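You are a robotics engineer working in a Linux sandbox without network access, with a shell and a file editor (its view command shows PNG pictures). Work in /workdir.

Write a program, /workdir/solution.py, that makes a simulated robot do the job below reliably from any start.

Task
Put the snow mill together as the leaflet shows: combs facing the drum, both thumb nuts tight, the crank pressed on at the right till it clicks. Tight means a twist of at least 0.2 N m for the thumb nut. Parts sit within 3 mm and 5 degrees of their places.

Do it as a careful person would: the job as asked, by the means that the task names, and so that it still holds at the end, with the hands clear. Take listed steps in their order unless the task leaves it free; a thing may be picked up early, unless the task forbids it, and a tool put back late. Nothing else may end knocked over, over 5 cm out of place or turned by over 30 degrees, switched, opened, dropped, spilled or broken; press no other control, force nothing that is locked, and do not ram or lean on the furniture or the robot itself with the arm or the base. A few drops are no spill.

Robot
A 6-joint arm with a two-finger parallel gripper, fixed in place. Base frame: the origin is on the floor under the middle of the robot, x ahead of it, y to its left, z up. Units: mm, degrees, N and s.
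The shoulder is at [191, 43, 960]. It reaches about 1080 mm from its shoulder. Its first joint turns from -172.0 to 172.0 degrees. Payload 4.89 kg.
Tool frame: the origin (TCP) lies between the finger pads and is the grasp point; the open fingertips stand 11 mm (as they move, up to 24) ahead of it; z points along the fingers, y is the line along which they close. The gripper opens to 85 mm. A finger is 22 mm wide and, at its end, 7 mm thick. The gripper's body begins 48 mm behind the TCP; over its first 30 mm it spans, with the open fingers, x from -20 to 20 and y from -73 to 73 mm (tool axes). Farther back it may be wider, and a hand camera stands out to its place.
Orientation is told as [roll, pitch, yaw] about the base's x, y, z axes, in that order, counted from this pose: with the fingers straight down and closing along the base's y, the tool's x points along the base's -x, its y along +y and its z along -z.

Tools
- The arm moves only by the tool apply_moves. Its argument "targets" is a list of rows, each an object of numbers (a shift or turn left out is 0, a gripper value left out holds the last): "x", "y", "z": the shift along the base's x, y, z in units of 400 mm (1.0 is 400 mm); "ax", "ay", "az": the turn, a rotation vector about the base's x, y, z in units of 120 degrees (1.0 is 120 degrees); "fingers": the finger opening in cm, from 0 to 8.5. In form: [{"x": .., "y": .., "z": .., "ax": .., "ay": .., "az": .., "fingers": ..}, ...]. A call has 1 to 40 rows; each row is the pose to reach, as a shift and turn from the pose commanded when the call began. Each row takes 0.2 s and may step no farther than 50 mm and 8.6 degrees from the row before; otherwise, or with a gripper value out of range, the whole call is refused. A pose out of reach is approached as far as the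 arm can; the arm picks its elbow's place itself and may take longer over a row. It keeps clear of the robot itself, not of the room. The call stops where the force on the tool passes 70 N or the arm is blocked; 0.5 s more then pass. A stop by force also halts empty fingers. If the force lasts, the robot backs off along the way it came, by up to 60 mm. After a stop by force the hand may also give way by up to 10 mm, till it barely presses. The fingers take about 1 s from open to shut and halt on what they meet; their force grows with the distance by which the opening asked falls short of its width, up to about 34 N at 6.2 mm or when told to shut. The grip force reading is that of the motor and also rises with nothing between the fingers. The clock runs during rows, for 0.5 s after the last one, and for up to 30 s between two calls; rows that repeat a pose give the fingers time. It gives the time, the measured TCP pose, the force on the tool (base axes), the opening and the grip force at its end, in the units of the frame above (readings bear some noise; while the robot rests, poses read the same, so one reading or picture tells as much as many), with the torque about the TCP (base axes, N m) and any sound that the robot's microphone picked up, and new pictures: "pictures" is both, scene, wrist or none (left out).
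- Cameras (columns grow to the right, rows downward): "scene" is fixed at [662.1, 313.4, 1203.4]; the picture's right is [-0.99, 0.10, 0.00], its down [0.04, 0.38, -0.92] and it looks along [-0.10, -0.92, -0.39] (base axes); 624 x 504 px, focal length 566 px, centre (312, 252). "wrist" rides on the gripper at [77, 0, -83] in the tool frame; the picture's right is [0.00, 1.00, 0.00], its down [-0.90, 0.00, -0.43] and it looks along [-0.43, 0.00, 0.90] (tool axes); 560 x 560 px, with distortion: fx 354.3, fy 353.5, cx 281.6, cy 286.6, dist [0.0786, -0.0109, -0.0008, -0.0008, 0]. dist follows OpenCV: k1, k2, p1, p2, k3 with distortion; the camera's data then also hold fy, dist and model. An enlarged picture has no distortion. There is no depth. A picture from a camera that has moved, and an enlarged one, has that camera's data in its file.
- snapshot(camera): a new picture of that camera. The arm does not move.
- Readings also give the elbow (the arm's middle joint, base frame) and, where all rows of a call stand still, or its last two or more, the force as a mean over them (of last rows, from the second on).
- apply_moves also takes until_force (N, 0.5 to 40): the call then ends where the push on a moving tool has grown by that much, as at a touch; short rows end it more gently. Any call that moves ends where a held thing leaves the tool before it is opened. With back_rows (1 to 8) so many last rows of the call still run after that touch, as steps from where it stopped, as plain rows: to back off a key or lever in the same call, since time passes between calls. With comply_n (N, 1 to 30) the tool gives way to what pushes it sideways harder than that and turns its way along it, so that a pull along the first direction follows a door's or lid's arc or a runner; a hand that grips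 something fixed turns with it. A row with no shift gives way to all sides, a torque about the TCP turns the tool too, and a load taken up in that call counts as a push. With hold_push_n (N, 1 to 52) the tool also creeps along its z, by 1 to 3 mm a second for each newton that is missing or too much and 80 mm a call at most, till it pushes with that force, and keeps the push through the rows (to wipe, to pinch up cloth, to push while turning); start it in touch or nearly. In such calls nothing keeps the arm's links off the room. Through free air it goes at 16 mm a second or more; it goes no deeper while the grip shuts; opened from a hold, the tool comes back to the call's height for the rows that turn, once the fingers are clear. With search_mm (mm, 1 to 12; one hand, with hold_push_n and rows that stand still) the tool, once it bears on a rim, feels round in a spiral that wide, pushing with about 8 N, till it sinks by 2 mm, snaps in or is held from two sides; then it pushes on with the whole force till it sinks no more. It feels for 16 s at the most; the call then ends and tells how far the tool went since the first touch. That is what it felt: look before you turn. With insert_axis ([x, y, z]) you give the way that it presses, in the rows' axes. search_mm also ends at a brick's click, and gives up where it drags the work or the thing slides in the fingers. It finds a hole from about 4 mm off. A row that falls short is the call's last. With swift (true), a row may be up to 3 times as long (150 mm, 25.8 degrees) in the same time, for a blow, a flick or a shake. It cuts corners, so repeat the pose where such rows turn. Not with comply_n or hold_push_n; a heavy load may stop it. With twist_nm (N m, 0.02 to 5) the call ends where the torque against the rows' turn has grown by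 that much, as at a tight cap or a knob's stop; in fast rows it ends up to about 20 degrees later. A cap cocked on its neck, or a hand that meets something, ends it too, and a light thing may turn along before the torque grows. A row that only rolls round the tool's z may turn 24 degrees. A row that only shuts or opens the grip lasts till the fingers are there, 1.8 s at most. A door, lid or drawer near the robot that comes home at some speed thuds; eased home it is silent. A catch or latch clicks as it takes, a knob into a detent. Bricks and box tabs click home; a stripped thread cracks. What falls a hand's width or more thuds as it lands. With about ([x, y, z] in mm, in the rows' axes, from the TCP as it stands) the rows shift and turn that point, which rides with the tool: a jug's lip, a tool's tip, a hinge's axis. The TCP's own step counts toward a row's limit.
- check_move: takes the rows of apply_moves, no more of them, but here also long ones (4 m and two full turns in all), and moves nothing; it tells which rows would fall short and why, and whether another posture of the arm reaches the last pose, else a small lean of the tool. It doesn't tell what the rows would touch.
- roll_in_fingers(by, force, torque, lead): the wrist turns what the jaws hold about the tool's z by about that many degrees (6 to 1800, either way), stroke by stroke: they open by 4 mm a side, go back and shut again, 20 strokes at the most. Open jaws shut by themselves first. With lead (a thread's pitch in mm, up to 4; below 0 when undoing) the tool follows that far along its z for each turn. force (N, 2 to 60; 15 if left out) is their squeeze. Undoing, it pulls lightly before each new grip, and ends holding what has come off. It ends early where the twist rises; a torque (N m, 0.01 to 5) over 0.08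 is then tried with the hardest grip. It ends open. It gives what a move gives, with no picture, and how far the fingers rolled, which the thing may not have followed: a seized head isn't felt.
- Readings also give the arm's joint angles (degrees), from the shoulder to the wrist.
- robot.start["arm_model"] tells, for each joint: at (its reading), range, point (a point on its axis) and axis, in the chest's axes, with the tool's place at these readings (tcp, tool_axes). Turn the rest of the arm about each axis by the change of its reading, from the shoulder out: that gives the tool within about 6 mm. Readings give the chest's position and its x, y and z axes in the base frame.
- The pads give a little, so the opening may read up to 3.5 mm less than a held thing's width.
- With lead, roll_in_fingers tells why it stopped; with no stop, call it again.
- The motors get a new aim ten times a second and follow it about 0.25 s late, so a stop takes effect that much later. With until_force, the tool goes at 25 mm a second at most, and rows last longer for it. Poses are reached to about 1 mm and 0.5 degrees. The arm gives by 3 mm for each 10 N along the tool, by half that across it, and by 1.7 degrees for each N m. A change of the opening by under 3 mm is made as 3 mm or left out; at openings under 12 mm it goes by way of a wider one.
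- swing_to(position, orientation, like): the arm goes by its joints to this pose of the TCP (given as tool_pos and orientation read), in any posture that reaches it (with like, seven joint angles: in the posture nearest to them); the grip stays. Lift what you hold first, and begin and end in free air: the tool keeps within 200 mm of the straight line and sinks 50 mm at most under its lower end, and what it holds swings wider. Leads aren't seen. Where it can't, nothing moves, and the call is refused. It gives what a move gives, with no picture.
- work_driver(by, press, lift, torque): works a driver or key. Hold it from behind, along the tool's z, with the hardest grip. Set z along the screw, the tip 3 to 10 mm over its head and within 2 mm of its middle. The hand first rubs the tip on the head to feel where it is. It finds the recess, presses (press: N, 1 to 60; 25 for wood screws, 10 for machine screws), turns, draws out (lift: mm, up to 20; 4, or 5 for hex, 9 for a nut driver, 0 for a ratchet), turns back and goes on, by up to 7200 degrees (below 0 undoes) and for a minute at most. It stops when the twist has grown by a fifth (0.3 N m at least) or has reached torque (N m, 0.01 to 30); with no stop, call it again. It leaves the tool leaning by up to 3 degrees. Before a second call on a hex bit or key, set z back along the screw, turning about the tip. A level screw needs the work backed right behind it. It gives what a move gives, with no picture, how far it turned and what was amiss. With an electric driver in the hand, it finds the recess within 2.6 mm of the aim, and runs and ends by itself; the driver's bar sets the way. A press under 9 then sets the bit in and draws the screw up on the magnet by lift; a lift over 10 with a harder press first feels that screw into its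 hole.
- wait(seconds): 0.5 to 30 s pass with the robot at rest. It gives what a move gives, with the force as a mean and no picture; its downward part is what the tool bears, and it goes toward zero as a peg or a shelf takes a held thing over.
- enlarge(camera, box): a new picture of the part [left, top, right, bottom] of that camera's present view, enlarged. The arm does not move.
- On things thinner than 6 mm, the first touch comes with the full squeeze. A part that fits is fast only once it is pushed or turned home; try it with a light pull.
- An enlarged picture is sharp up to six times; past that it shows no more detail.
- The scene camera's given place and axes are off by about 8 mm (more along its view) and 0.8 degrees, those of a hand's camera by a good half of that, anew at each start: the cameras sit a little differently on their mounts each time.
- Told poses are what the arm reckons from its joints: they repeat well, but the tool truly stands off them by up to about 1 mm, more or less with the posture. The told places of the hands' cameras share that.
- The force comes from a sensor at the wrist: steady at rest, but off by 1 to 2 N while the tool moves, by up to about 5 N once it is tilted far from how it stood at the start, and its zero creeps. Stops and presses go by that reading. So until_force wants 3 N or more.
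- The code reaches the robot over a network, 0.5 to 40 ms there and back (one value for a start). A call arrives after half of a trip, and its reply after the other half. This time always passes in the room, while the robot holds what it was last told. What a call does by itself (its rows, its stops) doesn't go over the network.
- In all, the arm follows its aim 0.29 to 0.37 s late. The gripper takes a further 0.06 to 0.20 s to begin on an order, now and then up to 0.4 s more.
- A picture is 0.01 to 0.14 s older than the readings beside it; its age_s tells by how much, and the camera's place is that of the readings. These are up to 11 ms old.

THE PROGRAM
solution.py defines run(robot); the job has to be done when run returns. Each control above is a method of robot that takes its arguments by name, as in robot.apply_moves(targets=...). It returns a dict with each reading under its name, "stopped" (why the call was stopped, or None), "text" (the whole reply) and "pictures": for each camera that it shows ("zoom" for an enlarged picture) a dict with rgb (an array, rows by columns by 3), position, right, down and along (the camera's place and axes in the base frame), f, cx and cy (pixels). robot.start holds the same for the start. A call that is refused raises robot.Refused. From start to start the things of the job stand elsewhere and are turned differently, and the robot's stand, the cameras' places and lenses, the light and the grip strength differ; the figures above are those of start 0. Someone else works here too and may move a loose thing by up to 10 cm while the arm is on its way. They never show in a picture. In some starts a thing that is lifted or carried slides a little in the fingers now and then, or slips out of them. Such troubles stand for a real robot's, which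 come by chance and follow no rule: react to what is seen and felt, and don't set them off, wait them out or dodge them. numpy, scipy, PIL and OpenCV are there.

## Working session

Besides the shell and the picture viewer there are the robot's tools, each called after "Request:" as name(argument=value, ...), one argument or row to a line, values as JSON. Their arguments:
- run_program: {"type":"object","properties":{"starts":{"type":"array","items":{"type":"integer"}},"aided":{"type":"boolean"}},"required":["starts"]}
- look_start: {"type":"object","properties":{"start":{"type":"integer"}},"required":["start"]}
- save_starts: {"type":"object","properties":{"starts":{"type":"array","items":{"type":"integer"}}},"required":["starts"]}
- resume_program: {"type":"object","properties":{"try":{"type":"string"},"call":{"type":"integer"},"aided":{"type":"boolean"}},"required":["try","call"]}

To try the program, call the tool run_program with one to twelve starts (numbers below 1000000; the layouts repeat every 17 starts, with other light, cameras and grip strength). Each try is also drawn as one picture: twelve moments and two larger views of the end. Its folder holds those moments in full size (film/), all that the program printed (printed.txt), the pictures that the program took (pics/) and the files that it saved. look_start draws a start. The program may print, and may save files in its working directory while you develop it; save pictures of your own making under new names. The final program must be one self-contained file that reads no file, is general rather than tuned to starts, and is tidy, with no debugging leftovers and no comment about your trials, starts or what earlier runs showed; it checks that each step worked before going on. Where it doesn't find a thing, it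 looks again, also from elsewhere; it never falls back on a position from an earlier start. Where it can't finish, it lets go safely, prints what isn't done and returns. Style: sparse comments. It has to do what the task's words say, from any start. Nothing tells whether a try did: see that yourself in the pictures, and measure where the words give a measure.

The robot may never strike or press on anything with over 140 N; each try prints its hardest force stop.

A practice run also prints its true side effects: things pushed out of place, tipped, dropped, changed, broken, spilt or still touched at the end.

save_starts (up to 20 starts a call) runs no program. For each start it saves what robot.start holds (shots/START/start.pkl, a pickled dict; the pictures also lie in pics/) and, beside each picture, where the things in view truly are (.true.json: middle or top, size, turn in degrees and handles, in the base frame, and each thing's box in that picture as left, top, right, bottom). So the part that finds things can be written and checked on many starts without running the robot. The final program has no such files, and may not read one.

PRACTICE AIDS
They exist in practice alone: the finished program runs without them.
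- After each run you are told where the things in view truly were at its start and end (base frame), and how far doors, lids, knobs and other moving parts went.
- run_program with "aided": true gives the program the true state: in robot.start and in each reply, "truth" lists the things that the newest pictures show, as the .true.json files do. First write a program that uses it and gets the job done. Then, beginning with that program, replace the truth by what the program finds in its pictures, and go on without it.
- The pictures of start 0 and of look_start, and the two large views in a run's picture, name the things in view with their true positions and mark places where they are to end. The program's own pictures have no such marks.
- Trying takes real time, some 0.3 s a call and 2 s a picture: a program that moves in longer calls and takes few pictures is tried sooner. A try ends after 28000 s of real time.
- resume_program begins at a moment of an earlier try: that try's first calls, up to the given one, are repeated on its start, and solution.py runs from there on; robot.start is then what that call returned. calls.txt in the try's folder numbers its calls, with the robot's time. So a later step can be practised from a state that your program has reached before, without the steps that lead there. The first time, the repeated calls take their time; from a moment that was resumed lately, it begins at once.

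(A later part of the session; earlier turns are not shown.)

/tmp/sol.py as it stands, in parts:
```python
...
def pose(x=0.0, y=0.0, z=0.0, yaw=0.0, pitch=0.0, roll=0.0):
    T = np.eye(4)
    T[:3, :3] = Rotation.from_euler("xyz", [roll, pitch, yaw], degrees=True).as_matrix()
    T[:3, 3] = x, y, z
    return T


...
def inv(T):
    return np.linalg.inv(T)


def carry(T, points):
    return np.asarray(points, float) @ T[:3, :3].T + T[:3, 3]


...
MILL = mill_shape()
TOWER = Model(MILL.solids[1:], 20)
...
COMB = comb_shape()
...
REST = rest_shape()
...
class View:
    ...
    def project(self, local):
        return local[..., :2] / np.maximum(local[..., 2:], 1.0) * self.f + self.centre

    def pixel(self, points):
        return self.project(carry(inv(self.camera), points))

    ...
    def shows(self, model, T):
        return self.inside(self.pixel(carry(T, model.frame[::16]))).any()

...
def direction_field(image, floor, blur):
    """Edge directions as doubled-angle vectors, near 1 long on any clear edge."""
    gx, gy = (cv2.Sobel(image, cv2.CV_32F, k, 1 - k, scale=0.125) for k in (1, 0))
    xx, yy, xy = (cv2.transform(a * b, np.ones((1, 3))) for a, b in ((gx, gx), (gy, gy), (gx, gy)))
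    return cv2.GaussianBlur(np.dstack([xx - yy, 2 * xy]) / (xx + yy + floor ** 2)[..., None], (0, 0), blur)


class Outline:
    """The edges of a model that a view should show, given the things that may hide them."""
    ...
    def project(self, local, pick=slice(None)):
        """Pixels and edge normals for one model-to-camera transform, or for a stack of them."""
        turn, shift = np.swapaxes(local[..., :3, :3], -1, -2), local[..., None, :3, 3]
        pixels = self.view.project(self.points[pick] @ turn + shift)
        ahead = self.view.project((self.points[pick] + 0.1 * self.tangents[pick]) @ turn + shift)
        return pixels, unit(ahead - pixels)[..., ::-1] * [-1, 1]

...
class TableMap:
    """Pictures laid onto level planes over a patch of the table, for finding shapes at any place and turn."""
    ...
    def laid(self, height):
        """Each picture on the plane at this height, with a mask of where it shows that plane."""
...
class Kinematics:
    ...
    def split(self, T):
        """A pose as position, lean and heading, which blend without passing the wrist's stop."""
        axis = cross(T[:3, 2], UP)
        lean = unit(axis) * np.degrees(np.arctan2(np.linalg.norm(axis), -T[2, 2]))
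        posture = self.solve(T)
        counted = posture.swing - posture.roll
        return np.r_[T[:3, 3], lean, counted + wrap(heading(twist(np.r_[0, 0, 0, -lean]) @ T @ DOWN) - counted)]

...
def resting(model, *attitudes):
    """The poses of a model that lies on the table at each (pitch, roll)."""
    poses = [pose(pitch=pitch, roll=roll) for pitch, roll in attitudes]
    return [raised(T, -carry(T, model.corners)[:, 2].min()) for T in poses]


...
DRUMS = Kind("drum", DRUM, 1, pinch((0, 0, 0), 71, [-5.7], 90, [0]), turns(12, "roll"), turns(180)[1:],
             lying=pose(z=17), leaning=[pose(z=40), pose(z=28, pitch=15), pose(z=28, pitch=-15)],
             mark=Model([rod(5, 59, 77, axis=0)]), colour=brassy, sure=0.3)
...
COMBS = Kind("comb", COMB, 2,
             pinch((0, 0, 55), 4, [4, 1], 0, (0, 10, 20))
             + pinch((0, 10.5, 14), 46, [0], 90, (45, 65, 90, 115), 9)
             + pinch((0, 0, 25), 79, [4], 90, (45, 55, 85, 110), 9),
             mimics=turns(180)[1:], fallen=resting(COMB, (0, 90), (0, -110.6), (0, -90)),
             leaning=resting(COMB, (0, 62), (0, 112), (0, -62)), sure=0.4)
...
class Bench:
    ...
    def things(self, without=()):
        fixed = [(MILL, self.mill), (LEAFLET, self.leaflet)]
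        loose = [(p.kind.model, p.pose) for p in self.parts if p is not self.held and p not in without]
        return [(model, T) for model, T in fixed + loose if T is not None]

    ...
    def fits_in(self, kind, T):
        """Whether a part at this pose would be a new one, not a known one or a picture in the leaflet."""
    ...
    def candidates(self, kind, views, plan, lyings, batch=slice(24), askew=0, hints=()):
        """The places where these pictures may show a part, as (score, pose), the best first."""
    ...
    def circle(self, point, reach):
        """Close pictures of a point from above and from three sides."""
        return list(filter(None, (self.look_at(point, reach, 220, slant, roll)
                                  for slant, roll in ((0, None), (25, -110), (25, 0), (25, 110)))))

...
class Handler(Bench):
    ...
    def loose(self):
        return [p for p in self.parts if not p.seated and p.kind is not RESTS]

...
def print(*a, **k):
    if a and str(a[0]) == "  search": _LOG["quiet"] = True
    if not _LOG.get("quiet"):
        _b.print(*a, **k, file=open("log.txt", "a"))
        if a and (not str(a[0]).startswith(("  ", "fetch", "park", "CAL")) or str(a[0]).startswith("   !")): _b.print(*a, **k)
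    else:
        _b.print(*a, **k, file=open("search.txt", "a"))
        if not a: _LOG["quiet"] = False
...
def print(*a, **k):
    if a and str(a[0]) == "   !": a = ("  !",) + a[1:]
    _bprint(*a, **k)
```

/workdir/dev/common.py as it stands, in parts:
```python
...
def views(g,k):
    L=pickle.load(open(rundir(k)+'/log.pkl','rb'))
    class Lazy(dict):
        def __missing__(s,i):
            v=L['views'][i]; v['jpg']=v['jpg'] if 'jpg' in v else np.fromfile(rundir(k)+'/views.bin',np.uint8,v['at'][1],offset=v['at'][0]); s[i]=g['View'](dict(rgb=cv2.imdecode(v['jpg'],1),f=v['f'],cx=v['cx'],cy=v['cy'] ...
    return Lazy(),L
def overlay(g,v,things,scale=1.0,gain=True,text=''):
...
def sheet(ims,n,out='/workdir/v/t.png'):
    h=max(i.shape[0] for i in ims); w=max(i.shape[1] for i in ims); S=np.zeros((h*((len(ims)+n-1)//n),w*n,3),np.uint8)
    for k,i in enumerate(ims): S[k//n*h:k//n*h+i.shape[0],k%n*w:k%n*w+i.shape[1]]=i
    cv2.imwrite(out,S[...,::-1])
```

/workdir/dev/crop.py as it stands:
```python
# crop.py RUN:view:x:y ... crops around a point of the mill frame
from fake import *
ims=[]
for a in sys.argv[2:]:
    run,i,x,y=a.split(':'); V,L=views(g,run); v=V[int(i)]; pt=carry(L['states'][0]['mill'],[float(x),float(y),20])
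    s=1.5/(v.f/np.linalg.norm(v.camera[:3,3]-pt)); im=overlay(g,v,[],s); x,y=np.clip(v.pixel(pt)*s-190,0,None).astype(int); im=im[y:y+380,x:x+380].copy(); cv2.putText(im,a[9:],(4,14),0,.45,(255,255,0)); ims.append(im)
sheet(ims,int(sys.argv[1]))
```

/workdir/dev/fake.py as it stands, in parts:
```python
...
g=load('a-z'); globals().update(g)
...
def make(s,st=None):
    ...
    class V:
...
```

Request:
run_program(
  starts=[204,206,208,210,212,214,216,218],
  aided=true,
)

```text
start 204: the program ran to its end; ended at 2760 s after 1704 calls; force stops 0; side effects: none; picture: runs/036_start204/film.png
truly, at the start (base frame, mm): snow screen middle [646.0, -267.0, 751.0], turned -97.0 degrees; snow drawer middle [756.0, -569.0, 766.0], turned -155.0 degrees; brass bearing middle [670.0, -425.0, 748.0], turned -57.0 degrees; bearing keeper middle [739.0, -391.0, 750.0], turned 155.0 degrees; steel comb middle [457.0, -439.0, 770.0], turned 162.0 degrees; brass bearing middle [676.0, -683.0, 748.0], turned 47.0 degrees; bearing keeper middle [837.0, -455.0, 750.0], turned 129.0 degrees; steel comb middle [359.0, -514.0, 770.0], turned 154.0 degrees; toothed drum middle [255.0, -593.0, 773.0], turned 123.0 degrees; mill hopper middle [502.0, -763.0, 765.0], turned -126.0 degrees; hopper lid middle [327.0, -705.0, 756.0], turned -121.0 degrees; thumb nut middle [569.0, -450.0, 749.0], turned -160.0 degrees; thumb nut middle [446.0, -519.0, 749.0], turned 1.0 degrees; mill crank middle [422.0, -620.0, 751.0], turned -125.0 degrees; speed knob middle [884.0, 0.0, 750.0], turned 45.0 degrees
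truly, at the end (base frame, mm): snow screen middle [582.0, -567.0, 817.0], turned -135.0 degrees; snow drawer middle [584.0, -569.0, 772.0], turned -135.0 degrees; brass bearing middle [558.0, -609.0, 832.0], turned -135.0 degrees; bearing keeper middle [558.0, -609.0, 850.0], turned -135.0 degrees; toothed drum middle [300.0, -546.0, 787.0], turned 153.0 degrees; mill hopper middle [591.0, -576.0, 885.0], turned -135.0 degrees; hopper lid middle [591.0, -576.0, 918.0], turned -135.0 degrees; thumb nut middle [569.0, -512.0, 755.0], turned -164.0 degrees; thumb nut middle [619.0, -658.0, 873.0], turned -15.0 degrees; mill crank middle [653.0, -341.0, 751.0], turned -41.0 degrees; leaflet middle [805.0, -782.0, 873.0], turned -136.0 degrees
SKIPPED step 6 the drum is not found
SKIPPED step 11 the thumb nut is not found
SKIPPED step 12 the crank slipped out of the fingers
cpu 470

start 206: the program ran to its end; ended at 2418 s after 1423 calls; force stops 0; side effects: none; picture: runs/036_start206/film.png
truly, at the start (base frame, mm): snow screen middle [556.0, -205.0, 751.0], turned -46.0 degrees; snow drawer middle [684.0, -353.0, 766.0], turned 18.0 degrees; brass bearing middle [298.0, -414.0, 748.0], turned 21.0 degrees; bearing keeper middle [603.0, -425.0, 750.0], turned -49.0 degrees; steel comb middle [445.0, -351.0, 770.0], turned -31.0 degrees; brass bearing middle [631.0, -239.0, 748.0], turned 152.0 degrees; bearing keeper middle [494.0, -291.0, 750.0], turned -47.0 degrees; steel comb middle [357.0, -375.0, 770.0], turned -11.0 degrees; toothed drum middle [129.0, -581.0, 773.0], turned 129.0 degrees; mill hopper middle [367.0, -799.0, 765.0], turned -61.0 degrees; hopper lid middle [252.0, -697.0, 756.0], turned -138.0 degrees; thumb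 nut middle [417.0, -424.0, 749.0], turned 77.0 degrees; thumb nut middle [372.0, -488.0, 749.0], turned -3.0 degrees; mill crank middle [358.0, -614.0, 751.0], turned -132.0 degrees; drum rest middle [135.0, -574.0, 757.0], turned -141.0 degrees
truly, at the end (base frame, mm): snow screen middle [476.0, -532.0, 817.0], turned -135.0 degrees; snow drawer middle [477.0, -534.0, 772.0], turned -135.0 degrees; bearing keeper middle [517.0, -508.0, 850.0], turned 45.0 degrees; brass bearing middle [517.0, -508.0, 832.0], turned 45.0 degrees; toothed drum middle [479.0, -546.0, 840.0], turned 135.0 degrees; mill hopper middle [484.0, -541.0, 885.0], turned 45.0 degrees; hopper lid middle [484.0, -541.0, 918.0], turned -135.0 degrees; thumb nut middle [456.0, -459.0, 873.0], turned 180.0 degrees; thumb nut middle [513.0, -623.0, 873.0], turned -7.0 degrees; mill crank middle [420.0, -605.0, 807.0], turned 135.0 degrees; leaflet middle [706.0, -645.0, 873.0], turned -143.0 degrees
cpu 241

start 208: the program ran to its end; ended at 2277 s after 1454 calls; force stops 0; side effects: sm nut1 on the floor; picture: runs/036_start208/film.png
truly, at the start (base frame, mm): snow screen middle [620.0, -495.0, 751.0], turned -127.0 degrees; snow drawer middle [736.0, -613.0, 766.0], turned -147.0 degrees; brass bearing middle [590.0, -335.0, 748.0], turned -126.0 degrees; bearing keeper middle [572.0, -569.0, 750.0], turned 144.0 degrees; steel comb middle [424.0, -531.0, 770.0], turned -132.0 degrees; brass bearing middle [666.0, -354.0, 748.0], turned -98.0 degrees; bearing keeper middle [842.0, -485.0, 750.0], turned 52.0 degrees; steel comb middle [346.0, -612.0, 770.0], turned -135.0 degrees; toothed drum middle [218.0, -720.0, 773.0], turned 129.0 degrees; mill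 hopper middle [435.0, -913.0, 765.0], turned -50.0 degrees; hopper lid middle [289.0, -837.0, 756.0], turned 44.0 degrees; thumb nut middle [512.0, -513.0, 749.0], turned -29.0 degrees; thumb nut middle [426.0, -590.0, 749.0], turned 43.0 degrees; mill crank middle [375.0, -756.0, 751.0], turned -130.0 degrees
truly, at the end (base frame, mm): snow screen middle [547.0, -673.0, 817.0], turned -135.0 degrees; snow drawer middle [547.0, -676.0, 772.0], turned -135.0 degrees; bearing keeper middle [588.0, -649.0, 850.0], turned -135.0 degrees; brass bearing middle [588.0, -649.0, 832.0], turned -135.0 degrees; toothed drum middle [549.0, -687.0, 840.0], turned -45.0 degrees; mill hopper middle [555.0, -683.0, 885.0], turned -136.0 degrees; hopper lid middle [555.0, -682.0, 918.0], turned 45.0 degrees; thumb nut middle [583.0, -765.0, 873.0], turned -63.0 degrees; mill crank middle [491.0, -747.0, 808.0], turned -44.0 degrees; leaflet middle [774.0, -835.0, 873.0], turned -132.0 degrees
SKIPPED step 11 the thumb nut is not found
cpu 266

start 210: the program ran to its end; ended at 2996 s after 1473 calls; force stops 0; side effects: none; picture: runs/036_start210/film.png
truly, at the start (base frame, mm): snow screen middle [689.0, -215.0, 751.0], turned 110.0 degrees; snow drawer middle [846.0, -313.0, 766.0], turned 24.0 degrees; brass bearing middle [380.0, -316.0, 748.0], turned -39.0 degrees; bearing keeper middle [510.0, -537.0, 750.0], turned -17.0 degrees; steel comb middle [539.0, -163.0, 770.0], turned 145.0 degrees; brass bearing middle [668.0, -573.0, 748.0], turned 174.0 degrees; bearing keeper middle [779.0, -417.0, 750.0], turned -51.0 degrees; steel comb middle [475.0, -312.0, 770.0], turned -53.0 degrees; toothed drum middle [269.0, -449.0, 773.0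], turned 126.0 degrees; mill hopper middle [450.0, -673.0, 765.0], turned 26.0 degrees; hopper lid middle [323.0, -529.0, 756.0], turned -134.0 degrees; thumb nut middle [550.0, -264.0, 749.0], turned -41.0 degrees; thumb nut middle [456.0, -392.0, 749.0], turned 49.0 degrees; mill crank middle [409.0, -452.0, 751.0], turned -129.0 degrees; drum rest middle [276.0, -443.0, 757.0], turned -144.0 degrees
truly, at the end (base frame, mm): snow screen middle [582.0, -425.0, 817.0], turned -135.0 degrees; snow drawer middle [846.0, -313.0, 766.0], turned 24.0 degrees; brass bearing middle [623.0, -402.0, 832.0], turned 45.0 degrees; bearing keeper middle [623.0, -402.0, 850.0], turned 45.0 degrees; steel comb middle [422.0, -293.0, 745.0], turned -36.0 degrees; toothed drum middle [585.0, -441.0, 840.0], turned 135.0 degrees; mill hopper middle [590.0, -434.0, 885.0], turned 45.0 degrees; hopper lid middle [591.0, -435.0, 918.0], turned -135.0 degrees; thumb nut middle [619.0, -517.0, 873.0], turned -71.0 degrees; thumb nut middle [562.0, -353.0, 873.0], turned 66.0 degrees; mill crank middle [525.0, -498.0, 808.0], turned 135.0 degrees; leaflet middle [805.0, -650.0, 873.0], turned -135.0 degrees
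truly, parts that move: light switch rocker turns from -7 (shut) to 7 (open) degrees: 7 at the start, 7 to 7 on the way, 7 at the end
SKIPPED step 0 no way to bring the drawer to the mill
SKIPPED step 5 no way to bring the comb to the mill
cpu 1862

start 212: the program ran to its end; ended at 2085 s after 1237 calls; force stops 0; side effects: none; picture: runs/036_start212/film.png
truly, at the start (base frame, mm): snow screen middle [599.0, -394.0, 751.0], turned 44.0 degrees; snow drawer middle [670.0, -524.0, 766.0], turned -72.0 degrees; brass bearing middle [405.0, -567.0, 748.0], turned -60.0 degrees; bearing keeper middle [477.0, -371.0, 750.0], turned -31.0 degrees; steel comb middle [498.0, -455.0, 770.0], turned 55.0 degrees; brass bearing middle [503.0, -315.0, 748.0], turned -17.0 degrees; bearing keeper middle [707.0, -658.0, 750.0], turned 21.0 degrees; steel comb middle [324.0, -512.0, 770.0], turned -140.0 degrees; toothed drum middle [210.0, -664.0, 773.0], turned 128.0 degrees; mill hopper middle [418.0, -836.0, 765.0], turned 179.0 degrees; hopper lid middle [240.0, -781.0, 756.0], turned -135.0 degrees; thumb nut middle [523.0, -501.0, 749.0], turned 69.0 degrees; thumb nut middle [366.0, -597.0, 749.0], turned -133.0 degrees; mill crank middle [333.0, -680.0, 751.0], turned -131.0 degrees; drum rest middle [216.0, -658.0, 757.0], turned -142.0 degrees
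truly, at the end (base frame, mm): snow screen middle [511.0, -638.0, 817.0], turned -135.0 degrees; snow drawer middle [513.0, -640.0, 772.0], turned -135.0 degrees; brass bearing middle [552.0, -614.0, 832.0], turned 45.0 degrees; bearing keeper middle [552.0, -614.0, 850.0], turned 45.0 degrees; toothed drum middle [514.0, -653.0, 840.0], turned 135.0 degrees; mill hopper middle [520.0, -646.0, 885.0], turned -135.0 degrees; hopper lid middle [519.0, -646.0, 918.0], turned -135.0 degrees; thumb nut middle [491.0, -565.0, 873.0], turned 61.0 degrees; thumb nut middle [548.0, -729.0, 873.0], turned -151.0 degrees; mill crank middle [456.0, -712.0, 808.0], turned 133.0 degrees; leaflet middle [695.0, -900.0, 873.0], turned -136.0 degrees
cpu 169

start 214: the program ran to its end; ended at 2236 s after 1329 calls; force stops 0; side effects: none; picture: runs/036_start214/film.png
truly, at the start (base frame, mm): snow screen middle [646.0, -436.0, 751.0], turned 121.0 degrees; snow drawer middle [820.0, -492.0, 766.0], turned 30.0 degrees; brass bearing middle [385.0, -456.0, 748.0], turned 38.0 degrees; bearing keeper middle [719.0, -519.0, 750.0], turned -89.0 degrees; steel comb middle [498.0, -460.0, 770.0], turned -144.0 degrees; brass bearing middle [545.0, -383.0, 748.0], turned -27.0 degrees; bearing keeper middle [703.0, -237.0, 750.0], turned 91.0 degrees; steel comb middle [360.0, -505.0, 770.0], turned -23.0 degrees; toothed drum middle [226.0, -619.0, 773.0], turned 135.0 degrees; mill hopper middle [398.0, -784.0, 765.0], turned -40.0 degrees; hopper lid middle [280.0, -716.0, 756.0], turned -136.0 degrees; thumb nut middle [577.0, -508.0, 749.0], turned -60.0 degrees; thumb nut middle [423.0, -556.0, 749.0], turned 63.0 degrees; mill crank middle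 [375.0, -638.0, 751.0], turned -145.0 degrees; speed knob middle [849.0, -36.0, 750.0], turned 45.0 degrees; turntable platter middle [856.0, -262.0, 756.0], turned 45.0 degrees
truly, at the end (base frame, mm): snow screen middle [547.0, -602.0, 817.0], turned -135.0 degrees; snow drawer middle [548.0, -605.0, 772.0], turned -135.0 degrees; bearing keeper middle [523.0, -644.0, 850.0], turned -135.0 degrees; brass bearing middle [523.0, -644.0, 832.0], turned 45.0 degrees; toothed drum middle [549.0, -617.0, 840.0], turned 135.0 degrees; mill hopper middle [555.0, -612.0, 885.0], turned 45.0 degrees; hopper lid middle [554.0, -611.0, 918.0], turned -135.0 degrees; thumb nut middle [527.0, -530.0, 873.0], turned -37.0 degrees; thumb nut middle [583.0, -694.0, 873.0], turned 77.0 degrees; mill crank middle [491.0, -677.0, 808.0], turned -20.0 degrees; leaflet middle [695.0, -891.0, 873.0], turned -137.0 degrees
cpu 183

start 216: the program ran to its end; ended at 2701 s after 1653 calls; force stops 0; side effects: none; picture: runs/036_start216/film.png
truly, at the start (base frame, mm): snow screen middle [809.0, -345.0, 751.0], turned 44.0 degrees; snow drawer middle [913.0, -446.0, 766.0], turned -134.0 degrees; brass bearing middle [861.0, -298.0, 748.0], turned 44.0 degrees; bearing keeper middle [821.0, -541.0, 750.0], turned 11.0 degrees; steel comb middle [562.0, -377.0, 770.0], turned 12.0 degrees; brass bearing middle [777.0, -435.0, 748.0], turned 37.0 degrees; bearing keeper middle [735.0, -476.0, 750.0], turned -128.0 degrees; steel comb middle [505.0, -499.0, 770.0], turned 125.0 degrees; toothed drum middle [350.0, -562.0, 773.0], turned 137.0 degrees; mill hopper middle [576.0, -745.0, 765.0], turned 33.0 degrees; hopper lid middle [362.0, -692.0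, 756.0], turned -123.0 degrees; thumb nut middle [641.0, -424.0, 749.0], turned -85.0 degrees; thumb nut middle [580.0, -461.0, 749.0], turned -129.0 degrees; mill crank middle [465.0, -586.0, 751.0], turned -128.0 degrees
truly, at the end (base frame, mm): snow screen middle [653.0, -567.0, 817.0], turned -135.0 degrees; snow drawer middle [654.0, -570.0, 772.0], turned -135.0 degrees; brass bearing middle [694.0, -544.0, 832.0], turned 45.0 degrees; bearing keeper middle [694.0, -544.0, 850.0], turned -135.0 degrees; toothed drum middle [656.0, -582.0, 840.0], turned 135.0 degrees; mill hopper middle [661.0, -576.0, 885.0], turned 45.0 degrees; hopper lid middle [661.0, -576.0, 918.0], turned -135.0 degrees; thumb nut middle [689.0, -658.0, 873.0], turned -101.0 degrees; thumb nut middle [633.0, -494.0, 873.0], turned -89.0 degrees; mill crank middle [595.0, -638.0, 808.0], turned 135.0 degrees; leaflet middle [856.0, -794.0, 873.0], turned -136.0 degrees
cpu 195

start 218: the program ran to its end; ended at 1964 s after 1188 calls; force stops 0; side effects: none; picture: runs/036_start218/film.png
truly, at the start (base frame, mm): snow screen middle [596.0, -368.0, 751.0], turned 44.0 degrees; snow drawer middle [760.0, -447.0, 766.0], turned 40.0 degrees; brass bearing middle [521.0, -265.0, 748.0], turned 107.0 degrees; bearing keeper middle [568.0, -464.0, 750.0], turned -160.0 degrees; steel comb middle [399.0, -462.0, 770.0], turned 145.0 degrees; brass bearing middle [439.0, -347.0, 748.0], turned -41.0 degrees; bearing keeper middle [611.0, -205.0, 750.0], turned 53.0 degrees; steel comb middle [260.0, -520.0, 770.0], turned 142.0 degrees; toothed drum middle [172.0, -620.0, 773.0], turned 151.0 degrees; mill hopper middle [420.0, -769.0, 765.0], turned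 77.0 degrees; hopper lid middle [242.0, -700.0, 756.0], turned -122.0 degrees; thumb nut middle [430.0, -427.0, 749.0], turned 135.0 degrees; thumb nut middle [361.0, -504.0, 749.0], turned 107.0 degrees; mill crank middle [340.0, -630.0, 751.0], turned -139.0 degrees
truly, at the end (base frame, mm): snow screen middle [511.0, -567.0, 817.0], turned -135.0 degrees; snow drawer middle [513.0, -569.0, 772.0], turned -135.0 degrees; brass bearing middle [553.0, -544.0, 832.0], turned 45.0 degrees; bearing keeper middle [553.0, -544.0, 850.0], turned 45.0 degrees; toothed drum middle [514.0, -582.0, 840.0], turned 135.0 degrees; mill hopper middle [519.0, -576.0, 885.0], turned 45.0 degrees; hopper lid middle [519.0, -577.0, 918.0], turned -135.0 degrees; thumb nut middle [548.0, -658.0, 873.0], turned 137.0 degrees; thumb nut middle [491.0, -494.0, 873.0], turned 115.0 degrees; mill crank middle [456.0, -641.0, 808.0], turned -43.0 degrees; leaflet middle [734.0, -791.0, 873.0], turned -135.0 degrees
cpu 135
```

```bash
cd /workdir; for s in 204 206 208 210 212 214 216 218; do echo "== $s"; grep -E "DROP|TRUE|EST|SKIP|  !" runs/036_start$s/log.txt | grep -v "dropped\|slipped" | cut -c1-130 | sed 's/  */ /g; s/call//; s/view//' | awk '/DROP/{printf "\n"} {printf "%s |", $0}' | sed "s/{[^}]*}//g" | cut -c1-420; echo; done
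```

```text
== 204

 DROP comb row 3 at [ -81. -171. 72.] height 42  107  24 | TRUE [ -80. -186. 9.]  | TRUE [ 120. -208. 31.]  | EST [ 120. -208. 31.] up [-0. -0. 1.] | EST [ -81. -185. 9.] up [-0. 1. 0.] |
 DROP screen row 2 at [-188. -180. 52.] height 41  229  37 | TRUE [-205. -169. 11.]  | EST [-206. -169. 10.] up [-0. 0. 1.] |
 DROP comb row 7 at [-100. -184. 54.] height 22  469  62 | TRUE [ -84. -188. 9.]  | TRUE [ 1. 23. 108.]  | EST [ -85. -189. 9.] up [-0. 1. 0.] |
 DROP drum row 4 at [ 165. -232. 66.] height 49  578  75 | TRUE [ 184. -227. 48.]  |SKIPPED step 6 the drum is not found |
 DROP keeper row 6 at [-175. 53. 65.] height 56  828  124 | TRUE [ 46. 0. 111.]  | TRUE [-196. 59. 10.]  | EST [-196. 59. 10.] up [-0. 0. 1.] |
 DROP hopper row 2 at [181. 64. 121.] height 95  913  135 | TRUE [189. 71. 26.]  | EST [189. 71. 26.] up [-0. -0. 1.] |
 DROP thumb nut row 8 at [ -47. -134. 145.] height 136  1110  150 | TRUE [-30. -60. 15.]  | TRUE [ 38. 78. 134.]  |SKIPPED step 11 the thumb nut is not found | ! the crank does not click ( 1403,  217) | ! the crank does not click ( 1419,  219) | ! the crank does not click ( 1463,  223) | ! the crank does not click ( 1479,  225) | ! the crank does not click ( 1523,  229) | ! the crank does not click ( 1539,  231) | ! 

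== 206

 DROP thumb nut row 18 at [-122. -147. 85.] height 75  89  18 | TRUE [-205. -178. 12.]  | TRUE [ 42. -117. 10.]  | EST [ 42. -116. 10.] up [-0. 0. 1.] | EST [-204. -177. 12.] up [0. 0.7 0.7] | ! the thumb nut was missed by the fingers ( 150,  29) |
 DROP screen row 2 at [-254. -174. 64.] height 53  273  42 | TRUE [-263. -192. 12.]  | EST [-262. -192. 11.] up [0. 0. 1.] | ! the arm stopped short: stopped in row 5: the held thing left the tool; the commanded pose is now the measured one ( 400, v |
 DROP comb row 7 at [ 22. -159. 112.] height 81  599  82 | TRUE [ -1. 23. 108.]  | TRUE [ 97. -117. 14.]  | EST [ 98. -116. 13.] up [ 0.1 1. -0.1] |
 DROP drum row 4 at [ 196. -202. 67.] height 50  712  95 | TRUE [ 191. -195. 19.]  | EST [ 191. -194. 18.] up [-0. 0. 1.] |
 DROP keeper row 6 at [-132. 1. 106.] height 96  856  114 | TRUE [-134. 1. 10.]  | TRUE [ 47. -1. 110.]  | EST [-134. 1. 10.] up [-0. -0. 1.] |
 DROP hopper row 2 at [229. 84. 128.] height 103  940  125 | TRUE [235. 85. 25.]  | EST [235. 86. 25.] up [0. 0. 1.] |
 DROP thumb nut row 8 at [-177. -153. 45.] height 29  1142  140 | TRUE [-149. -195. 13.]  | TRUE [ 37. 78. 133.]  | EST [-149. -194. 13.] up [ 0. 1. -0.] |

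== 208

 DROP thumb nut row 4 at [ -73. -200. 82.] height 72  83  18 | TRUE [ -89. -150. 10.]  | TRUE [ -67. -197. 10.]  | EST [ -89. -151. 10.] up [-0. -0. 1.] | EST [ -67. -197. 9.] up [0. 0. 1.] |
 DROP screen row 2 at [-165. -133. 60.] height 49  179  29 | TRUE [-181. -136. 12.]  | EST [-182. -136. 10.] up [-0. 0. 1.] | ! the bearing was missed by the fingers ( 269,  40) |
 DROP comb row 7 at [ 29. -76. 164.] height 134  427  59 | TRUE [ -1. 23. 109.]  | TRUE [ 37. -135. 10.]  | EST [ 36. -134. 10.] up [-0. 1. 0.] |
 DROP drum row 4 at [ 201. -159. 66.] height 50  558  76 | TRUE [ 189. -115. 19.]  | EST [ 189. -115. 18.] up [-0. -0. 1.] |
 DROP keeper row 6 at [-117. -25. 109.] height 99  696  95 | TRUE [-118. -26. 11.]  | TRUE [ 47. -0. 111.]  | EST [-118. -26. 10.] up [0. 0. 1.] |
 DROP hopper row 2 at [206. 64. 128.] height 100  780  106 | TRUE [206. 60. 26.]  | EST [205. 60. 25.] up [-0. 0. 1.] |
 DROP thumb nut row 7 at [-38. -78. 165.] height 156  1162  121 | TRUE [ 39. 78. 134.]  | TRUE [ 72. -665. -727.]  |SKIPPED step 11 the thumb nut is not found |

== 210
 ! the comb lies otherwise than thought ( 71,  18) |
 DROP comb row 4 at [ 74. -221. 72.] height 42  93  19 | TRUE [-156. -228. 31.]  | TRUE [ 61. -203. 38.]  | EST [-156. -228. 30.] up [-0. -0. 1.] | EST [ 24. -24. 22.] up [-0. -0.9 0.5] | ! no way to bring the drawer to the mill ( 135,  29) | ! no way to bring the drawer to the mill ( 144,  31) | ! no way to bring the drawer to the mill ( 153,  33) | ! no way to bring the drawer to the mill ( 162,  35) | ! no way to 
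 DROP screen row 2 at [-210. -83. 53.] height 42  229  46 | TRUE [-215. -80. 11.]  | EST [-214. -81. 11.] up [-0. -0. 1.] | ! the bearing was missed by the fingers ( 318,  57) | ! the bearing is no longer there ( 427,  70) | ! no way to bring the comb to the mill ( 524,  84) | ! no way to bring the comb to the mill ( 533,  86) | ! no way to bring the comb to the mill ( 542,  88) | ! no way to bring the comb to the mi
 DROP drum row 3 at [-155. -69. 105.] height 89  645  107 | TRUE [-171. -109. 19.]  | EST [-171. -109. 18.] up [0. 0. 1.] |
 DROP keeper row 7 at [ 11. 171. 52.] height 42  727  118 | TRUE [129. 15. 11.]  | TRUE [ 32. 196. 10.]  | EST [130. 15. 10.] up [0. 0. 1.] | EST [ 33. 196. 10.] up [ 0. -0. -1.] |
 DROP keeper row 2 at [-11. 149. 52.] height 42  813  129 | TRUE [ 46. 0. 111.]  | TRUE [ 8. 181. 10.]  | EST [ 8. 181. 10.] up [-0. -0. -1.] |
 DROP hopper row 2 at [214. 55. 101.] height 76  983  146 | TRUE [229. 58. 26.]  | EST [229. 58. 25.] up [ 0. -0. 1.] |
 DROP thumb nut row 8 at [ -46. -160. 126.] height 117  1184  161 | TRUE [ 38. 78. 134.]  | TRUE [ -32. -132. 10.]  | EST [ -32. -132. 10.] up [-0. 0. 1.] |

== 212

 DROP bearing row 11 at [ 79. -173. 50.] height 42  88  18 | TRUE [ 93. -161. 11.]  | TRUE [-223. -247. 9.]  | EST [-223. -247. 8.] up [ 0. -0. 1.] | EST [ 93. -161. 10.] up [-1. 0. 0.] |
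 DROP screen row 2 at [-226. -127. 60.] height 49  180  29 | TRUE [-227. -122. 11.]  | EST [-227. -122. 11.] up [ 0. -0. 1.] |
 DROP comb row 7 at [ -27. -116. 170.] height 140  409  54 | TRUE [ 0. 23. 108.]  | TRUE [ -29. -172. 10.]  | EST [ -29. -172. 10.] up [-0. 1. -0.] |
 DROP drum row 4 at [ 150. -181. 67.] height 49  542  67 | TRUE [ 189. -153. 19.]  | EST [ 189. -153. 18.] up [-0. 0. 1.] | ! the keeper was missed by the fingers ( 640,  82) |
 DROP keeper row 6 at [-89. 75. 138.] height 129  726  93 | TRUE [ 47. 0. 110.]  | TRUE [-70. 95. 10.]  | EST [-70. 96. 10.] up [0. 0. 1.] |
 DROP hopper row 2 at [218. 18. 103.] height 77  812  104 | TRUE [215. 16. 25.]  | EST [215. 16. 25.] up [ 0. -0. 1.] |
 DROP thumb nut row 8 at [ -29. -171. 86.] height 76  1013  119 | TRUE [ -35. -172. 10.]  | TRUE [ 38. 78. 133.]  | EST [ -35. -172. 10.] up [-0. 0. 1.] |

== 214

 DROP drawer row 2 at [-263. 70. 68.] height 42  87  18 | TRUE [-256. 109. 27.]  | EST [-256. 109. 26.] up [ 0. -0. 1.] |
 DROP screen row 2 at [-178. -76. 53.] height 43  253  35 | TRUE [-182. -70. 12.]  | EST [-182. -70. 11.] up [ 0. -0. 1.] |
 DROP comb row 7 at [ 40. -151. 122.] height 92  464  58 | TRUE [ -1. 24. 109.]  | TRUE [ 95. -141. 10.]  | EST [ 95. -140. 10.] up [-0. 1. -0.] |
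 DROP drum row 4 at [ 160. -202. 66.] height 49  586  71 | TRUE [ 176. -213. 19.]  | EST [ 176. -213. 19.] up [-0. -0.1 1. ] |
 DROP keeper row 6 at [-281. -66. 52.] height 43  725  90 | TRUE [ 46. -1. 111.]  | TRUE [-244. -36. 11.]  | EST [-244. -36. 9.] up [ 0. -0. -1.] |
 DROP hopper row 2 at [233. 11. 127.] height 102  867  105 | TRUE [233. 11. 26.]  | EST [232. 10. 25.] up [0. 0. 1.] |
 DROP thumb nut row 8 at [-125. -60. 77.] height 68  1064  120 | TRUE [-122. -60. 10.]  | TRUE [ 38. 78. 134.]  | EST [-123. -60. 10.] up [0. 0. 1.] | ! the arm stopped short: stopped in row 2: the held thing left the tool; the commanded pose is now the measured one ( 1264,  |

== 216

 DROP thumb nut row 3 at [-104. -151. 62.] height 52  87  18 | TRUE [ -95. -121. 11.]  | TRUE [ -93. -148. 13.]  | EST [ -95. -121. 10.] up [-0. -0. 1.] | EST [ -94. -147. 12.] up [-0. 0.7 0.7] |
 DROP screen row 2 at [-257. -67. 54.] height 43  207  31 | TRUE [-262. -62. 13.]  | EST [-262. -62. 11.] up [0. 0. 1.] | ! the arm stopped short: stopped in row 4: the held thing left the tool; the commanded pose is now the measured one ( 294, v |
 DROP comb row 7 at [ -14. -178. 115.] height 85  460  61 | TRUE [ 45. -159. 11.]  | TRUE [ 0. 23. 110.]  | EST [ 45. -160. 10.] up [-0. 1. -0.] | ! the arm stopped short: stopped in row 2: the held thing left the tool; the commanded pose is now the measured one ( 505, v |
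 DROP drum row 4 at [ 131. -195. 66.] height 49  619  81 | TRUE [ 115. -189. 20.]  | EST [ 115. -189. 18.] up [-0. -0. 1.] |
 DROP keeper row 4 at [-92. -11. 143.] height 133  741  96 | TRUE [ 46. -0. 112.]  | TRUE [-106. 31. 12.]  | EST [-107. 31. 10.] up [-1. 0. -0.] |
 DROP hopper row 2 at [193. 15. 103.] height 77  903  115 | TRUE [190. 24. 27.]  | EST [190. 24. 25.] up [-0. 0. 1.] |
 DROP thumb nut row 8 at [ -38. -150. 124.] height 112  1247  130 | TRUE [ 38. 77. 135.]  | TRUE [-134. -174. 13.]  | EST [-133. -174. 12.] up [0. 0.7 0.7] | ! the arm stopped short: stopped in row 2: the held thing left the tool; the commanded pose is now the measured one ( 1547,  |

== 218

 DROP comb row 3 at [ -78. -148. 71.] height 41  87  18 | TRUE [-114. -139. 9.]  | TRUE [ 143. -224. 30.]  | EST [ 144. -223. 31.] up [-0. -0. 1.] | EST [-114. -139. 10.] up [-0. 1. 0.] |
 DROP screen row 2 at [-194. -101. 53.] height 42  207  31 | TRUE [-196. -97. 11.]  | EST [-195. -96. 11.] up [ 0. -0. 1.] |
 DROP comb row 7 at [-135. -143. 56.] height 17  419  54 | TRUE [-119. -155. 9.]  | TRUE [ -1. 23. 108.]  | EST [-118. -155. 10.] up [-0. 1. -0.] |
 DROP drum row 4 at [ 198. -209. 66.] height 49  530  67 | TRUE [ 151. -142. 18.]  | EST [ 152. -142. 18.] up [0. 0. 1.] |
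 DROP keeper row 5 at [-80. -23. 150.] height 141  673  86 | TRUE [-227. -88. 10.]  | TRUE [ 45. -1. 110.]  | EST [-227. -86. 10.] up [-1. -0. -0.] |
 DROP hopper row 2 at [173. 56. 118.] height 93  803  103 | TRUE [190. 52. 25.]  | EST [190. 52. 25.] up [0. 0. 1.] |
 DROP thumb nut row 8 at [-38. -78. 165.] height 155  1005  118 |
```

```bash
cd /workdir/dev && grep -A1 "search comb" ../runs/036_start210/search.txt | grep -v "^--" | paste - - | head -8 | cut -c1-150; grep -A1 "search drum [0-9]" ../runs/036_start204/search.txt | grep -v "^--" | paste - - | head -8 | cut -c1-150; ./py crop.py 4 036_start210:19:61:-203 036_start210:20:61:-203 036_start210:22:61:-203 036_start210:26:24:-24 036_start204:75:184:-227 036_start204:76:184:-227 036_start204:78:184:-227 036_start204:79:184:-227 036_start204:150:-30:-60 036_start204:151:-30:-60 036_start204:152:-30:-60 036_start204:156:-30:-60
```

```text
  search comb 6 [[0.55 0.49 0.39 0.34 0.34]	 [1.   1.   1.   1.   1.  ]]
  search comb 2 [[0.64 0.63 0.58 0.56 0.5 ]	 [0.47 0.47 0.   0.   0.47]]
  search comb 4 [[0.48 0.48 0.48 0.45 0.39]	 [0.47 0.47 0.47 0.47 0.  ]]
  search comb 2 [[ 0.76  0.71  0.69  0.66  0.49]	 [-0.35 -0.25 -0.38  0.   -0.35]]
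  search comb 4 [[ 0.71  0.71  0.62  0.62  0.5 ]	 [-0.35 -0.35 -0.35 -0.35 -0.24]]
  search drum 6 [[0.56 0.56 0.31 0.3  0.2 ]	 [1.   1.   1.   1.   1.  ]]
  search drum 2 [[0.26 0.22 0.21 0.21 0.21]	 [1.   1.   1.   1.   1.  ]]
  search drum 4 [[0.2  0.18 0.18 0.18 0.17]	 [0.95 0.97 0.97 0.97 0.86]]
  search drum 6 [[0.15 0.15 0.15 0.15 0.14]	 [1.   0.97 1.   0.97 0.97]]
  search drum 12 [[0.15 0.14 0.14 0.14 0.14]	 [1.   1.   1.   1.   0.97]]
  search drum 18 [[0.15 0.15 0.14 0.13 0.13]	 [1.   0.97 0.98 1.   1.  ]]
  search drum 6 [[0.19 0.18 0.17 0.16 0.15]	 [0.97 0.97 1.   0.94 1.  ]]
  search drum 4 [[0.1  0.09 0.08 0.08 0.08]	 [1.   0.97 0.97 1.   0.97]]Traceback (most recent call last):
  File "/workdir/dev/crop.py", line 6, in <module>
    s=1.5/(v.f/np.linalg.norm(v.camera[:3,3]-pt)); im=overlay(g,v,[],s); x,y=np.clip(v.pixel(pt)*s-190,0,None).astype(int); im=im[y:y+380,x:x+380].copy(); cv2.putText(im,a[9:],(4,14),0,.45,(255,255,0)); ims.append(im)
                                                                                                                                                           ~~~~~~~~~~~^^^^^^^^^^^^^^^^^^^^^^^^^^^^^^^^^^^
cv2.error: OpenCV(4.12.0) :-1: error: (-5:Bad argument) in function 'putText'
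> Overload resolution failed:
>  - Layout of the output array img is incompatible with cv::Mat
>  - Expected Ptr<cv::UMat> for argument 'img'
```

View /workdir/v/t.png

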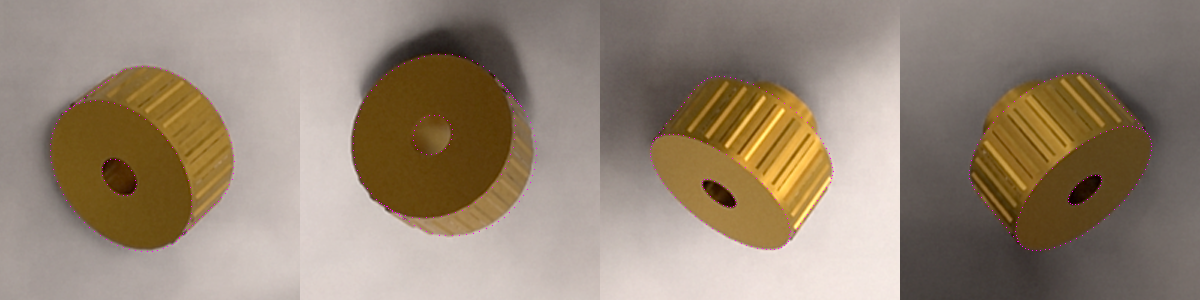

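```bash
cd /workdir/dev && cat > crop.py <<'E'
# crop.py cols RUN:view:x:y ... crops around a point of the mill frame
from fake import *
ims=[]
for a in sys.argv[2:]:
    run,i,x,y=a.split(':'); V,L=views(g,run); v=V[int(i)]; pt=carry(L['states'][0]['mill'],[float(x),float(y),20])
    s=1.5/(v.f/np.linalg.norm(v.camera[:3,3]-pt)); im=overlay(g,v,[],s); x,y=np.clip(v.pixel(pt)*s-170,0,max(0,len(im)-340)).astype(int); im=im[y:y+340,x:x+340].copy(); cv2.putText(im,a[9:],(4,14),0,.45,(255,255,0)); ims.append(im)
sheet(ims,int(sys.argv[1]))
E
./py crop.py 4 036_start210:18:61:-203 036_start210:19:61:-203 036_start210:20:61:-203 036_start210:23:24:-24 036_start204:75:184:-227 036_start204:76:184:-227 036_start204:78:184:-227 036_start204:79:184:-227 036_start204:150:-30:-60 036_start204:151:-30:-60 036_start204:152:-30:-60 036_start204:156:-30:-60
```

```text
(no output)
```

View /workdir/v/t.png

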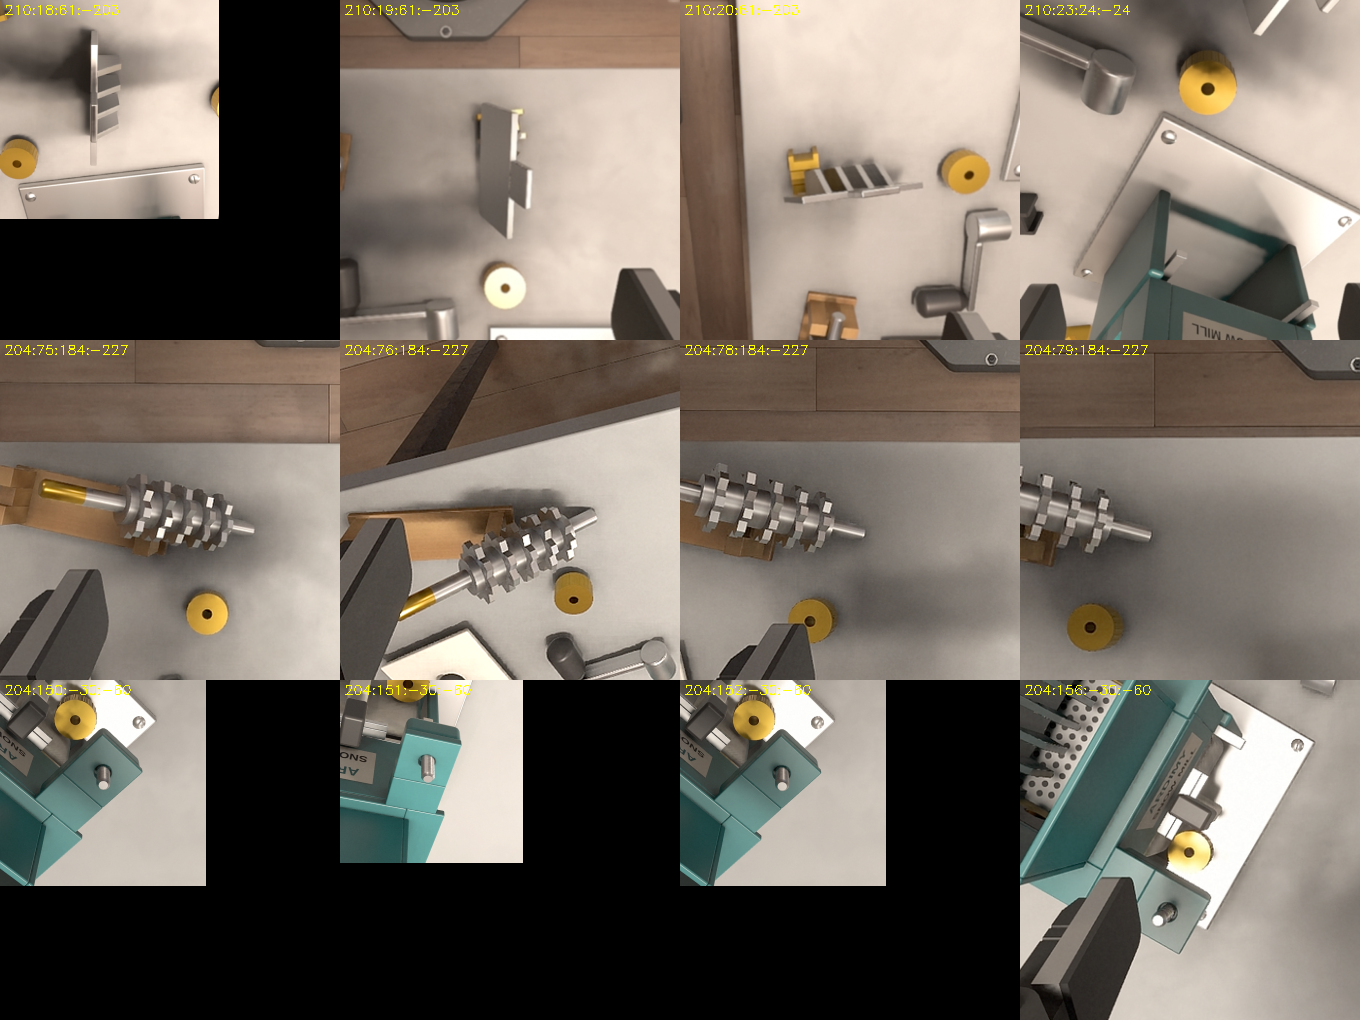

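```bash
cd /workdir/dev && cat > t2.py <<'E'
from fake import *
import fake
def state(run,step,kind,near):
    V,L=views(g,run); st=L['states'][step]; j=make(int(run.split('start')[1]),st)
    p=min((p for p in j.loose() if p.kind is kind),key=lambda p:np.linalg.norm(carry(inv(j.mill),p.pose[:3,3])[:2]-near)); j.parts.remove(p)
    return j,V
def show(j,kind,vs,xy,lyings,batch,askew,r=190):
    covers=[(TOWER if m is MILL else m,T) for m,T in j.things() if m is not REST]
    plan=TableMap(vs,j.mill,(xy[0]-r,xy[0]+r),(xy[1]-r,xy[1]+r),covers); t=time.time()
    g['trace']=lambda *a:None
    F=j.candidates(kind,vs,plan,lyings,batch,askew)
    for s,T in F[:6]: print('  ',round(s,2),carry(inv(j.mill)@T,kind.model.middle).round(),T[2,:3].round(2),j.fits_in(kind,T))
    print(round(time.time()-t),'s'); return F
if __name__=='__main__':
    j,V=state('036_start210',0,COMBS,(20,-170))
    show(j,COMBS,[V[19],V[20]],(74,-221),(*COMBS.attitudes,*COMBS.leaning),slice(40),3)
    show(j,COMBS,[V[19],V[20]],(74,-221),(*COMBS.attitudes,*COMBS.leaning,*resting(COMB,(12,0),(-12,0))),slice(40),3)
    j,V=state('036_start204',6,DRUMS,(200,-220))
    for extra in ([],[pose(z=44,pitch=25),pose(z=44,pitch=-25)]):
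        show(j,DRUMS,[V[75],V[76]],(165,-232),(*DRUMS.attitudes,*DRUMS.leaning,*extra),slice(40),3)
        show(j,DRUMS,[V[i] for i in range(77,81)],(184,-227),(*DRUMS.attitudes,*DRUMS.leaning,*extra),slice(10),5,110)
E
./py t2.py
```

```text
   0.64 [ 35. -68.  22.] [-0.   -0.88  0.47] True
   0.63 [ 35. -68.  22.] [-0.   -0.88  0.47] True
   0.58 [ 46. -60.  10.] [ 0. -1.  0.] True
   0.55 [ 47. -62.   9.] [ 0. -1.  0.] True
   0.48 [ 208. -207.    9.] [-0. -1.  0.] True
   0.41 [ 34. -84.   5.] [ 0.   -0.94 -0.35] True
8 s
   0.64 [ 35. -68.  22.] [-0.   -0.88  0.47] True
   0.63 [ 35. -68.  22.] [-0.   -0.88  0.47] True
   0.58 [ 46. -60.  10.] [ 0. -1.  0.] True
   0.55 [ 47. -62.   9.] [ 0. -1.  0.] True
   0.48 [ 208. -207.    9.] [-0. -1.  0.] True
   0.41 [ 34. -84.   5.] [ 0.   -0.94 -0.35] True
9 s
   0.26 [ 271. -256.   31.] [0.38 0.01 0.93] False
   0.23 [ 270. -257.   30.] [0.26 0.   0.97] True
   0.22 [ 191. -237.   17.] [-0. -0.  1.] False
   0.2 [ 191. -230.   40.] [-0. -0.  1.] False
   0.19 [ 258. -269.   30.] [0.26 0.   0.97] True
   0.18 [ 195. -230.   30.] [ 0.26 -0.    0.97] False
5 s
   0.21 [ 197. -228.   26.] [-0.26 -0.    0.97] False
   0.16 [ 189. -226.   16.] [-0.09 -0.44  0.89] False
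   0.15 [ 185. -229.   26.] [-0.26 -0.    0.97] False
   0.15 [ 191. -225.   17.] [-0. -0.  1.] False
   0.14 [ 181. -221.   30.] [0.26 0.   0.97] False
   0.14 [ 185. -211.   26.] [-0.26 -0.    0.97] False
3 s
   0.26 [ 271. -256.   31.] [0.38 0.01 0.93] False
   0.23 [ 270. -257.   30.] [0.26 0.   0.97] True
   0.22 [ 179. -237.   48.] [ 0.42 -0.    0.91] True
   0.22 [ 191. -237.   17.] [-0. -0.  1.] False
   0.2 [ 250. -271.   48.] [0.42 0.   0.91] True
   0.2 [ 191. -230.   40.] [-0. -0.  1.] False
7 s
   0.34 [ 183. -227.   49.] [0.61 0.07 0.79] True
   0.21 [ 197. -228.   26.] [-0.26 -0.    0.97] False
   0.21 [ 181. -226.   48.] [ 0.42 -0.    0.91] True
   0.16 [ 189. -226.   16.] [-0.09 -0.44  0.89] False
   0.15 [ 185. -229.   26.] [-0.26 -0.    0.97] False
   0.15 [ 191. -225.   17.] [-0. -0.  1.] False
3 s
```

```bash
cd /workdir/dev && cat > t3.py <<'E'
from t2 import *
def known_edges(view,things):
    mask=np.zeros(view.rgb.shape[:2],np.uint8)
    for k,(model,T) in enumerate(things):
        if view.shows(model,T):
            o=Outline(view,model,T,things[:k]+things[k+1:])
            for p in o.project(inv(view.camera)@T)[0]: cv2.circle(mask,tuple(np.int32(p.round())),int(2.2*o.scale+1),1,-1)
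    return mask
j,V=state('036_start210',0,COMBS,(20,-170))
vs=[V[19],V[20]]
ims=[]
covers=[(TOWER if m is MILL else m,T) for m,T in j.things() if m is not REST]
plan=TableMap(vs,j.mill,(74-190,74+190),(-221-190,-221+190),covers)
for v,c in zip(vs,plan.clear):
    m=known_edges(v,j.things()); c[m>0]=0
    im=overlay(g,v,[],1); im[c==0]//=2; ims.append(im)
for h in (0,20):
    tot=0;cnt=0.35
    for view,image,seen in plan.laid(h):
        f=np.linalg.norm(direction_field(image,3.5*view.grain,0.8),axis=2); tot=tot+f*seen; cnt=cnt+seen
    e=tot/cnt; ims.append(cv2.resize(np.uint8(np.dstack([e]*3)[::-1]*255),(560,560)))
sheet(ims,4)
E
./py t3.py
```

```text
(no output)
```

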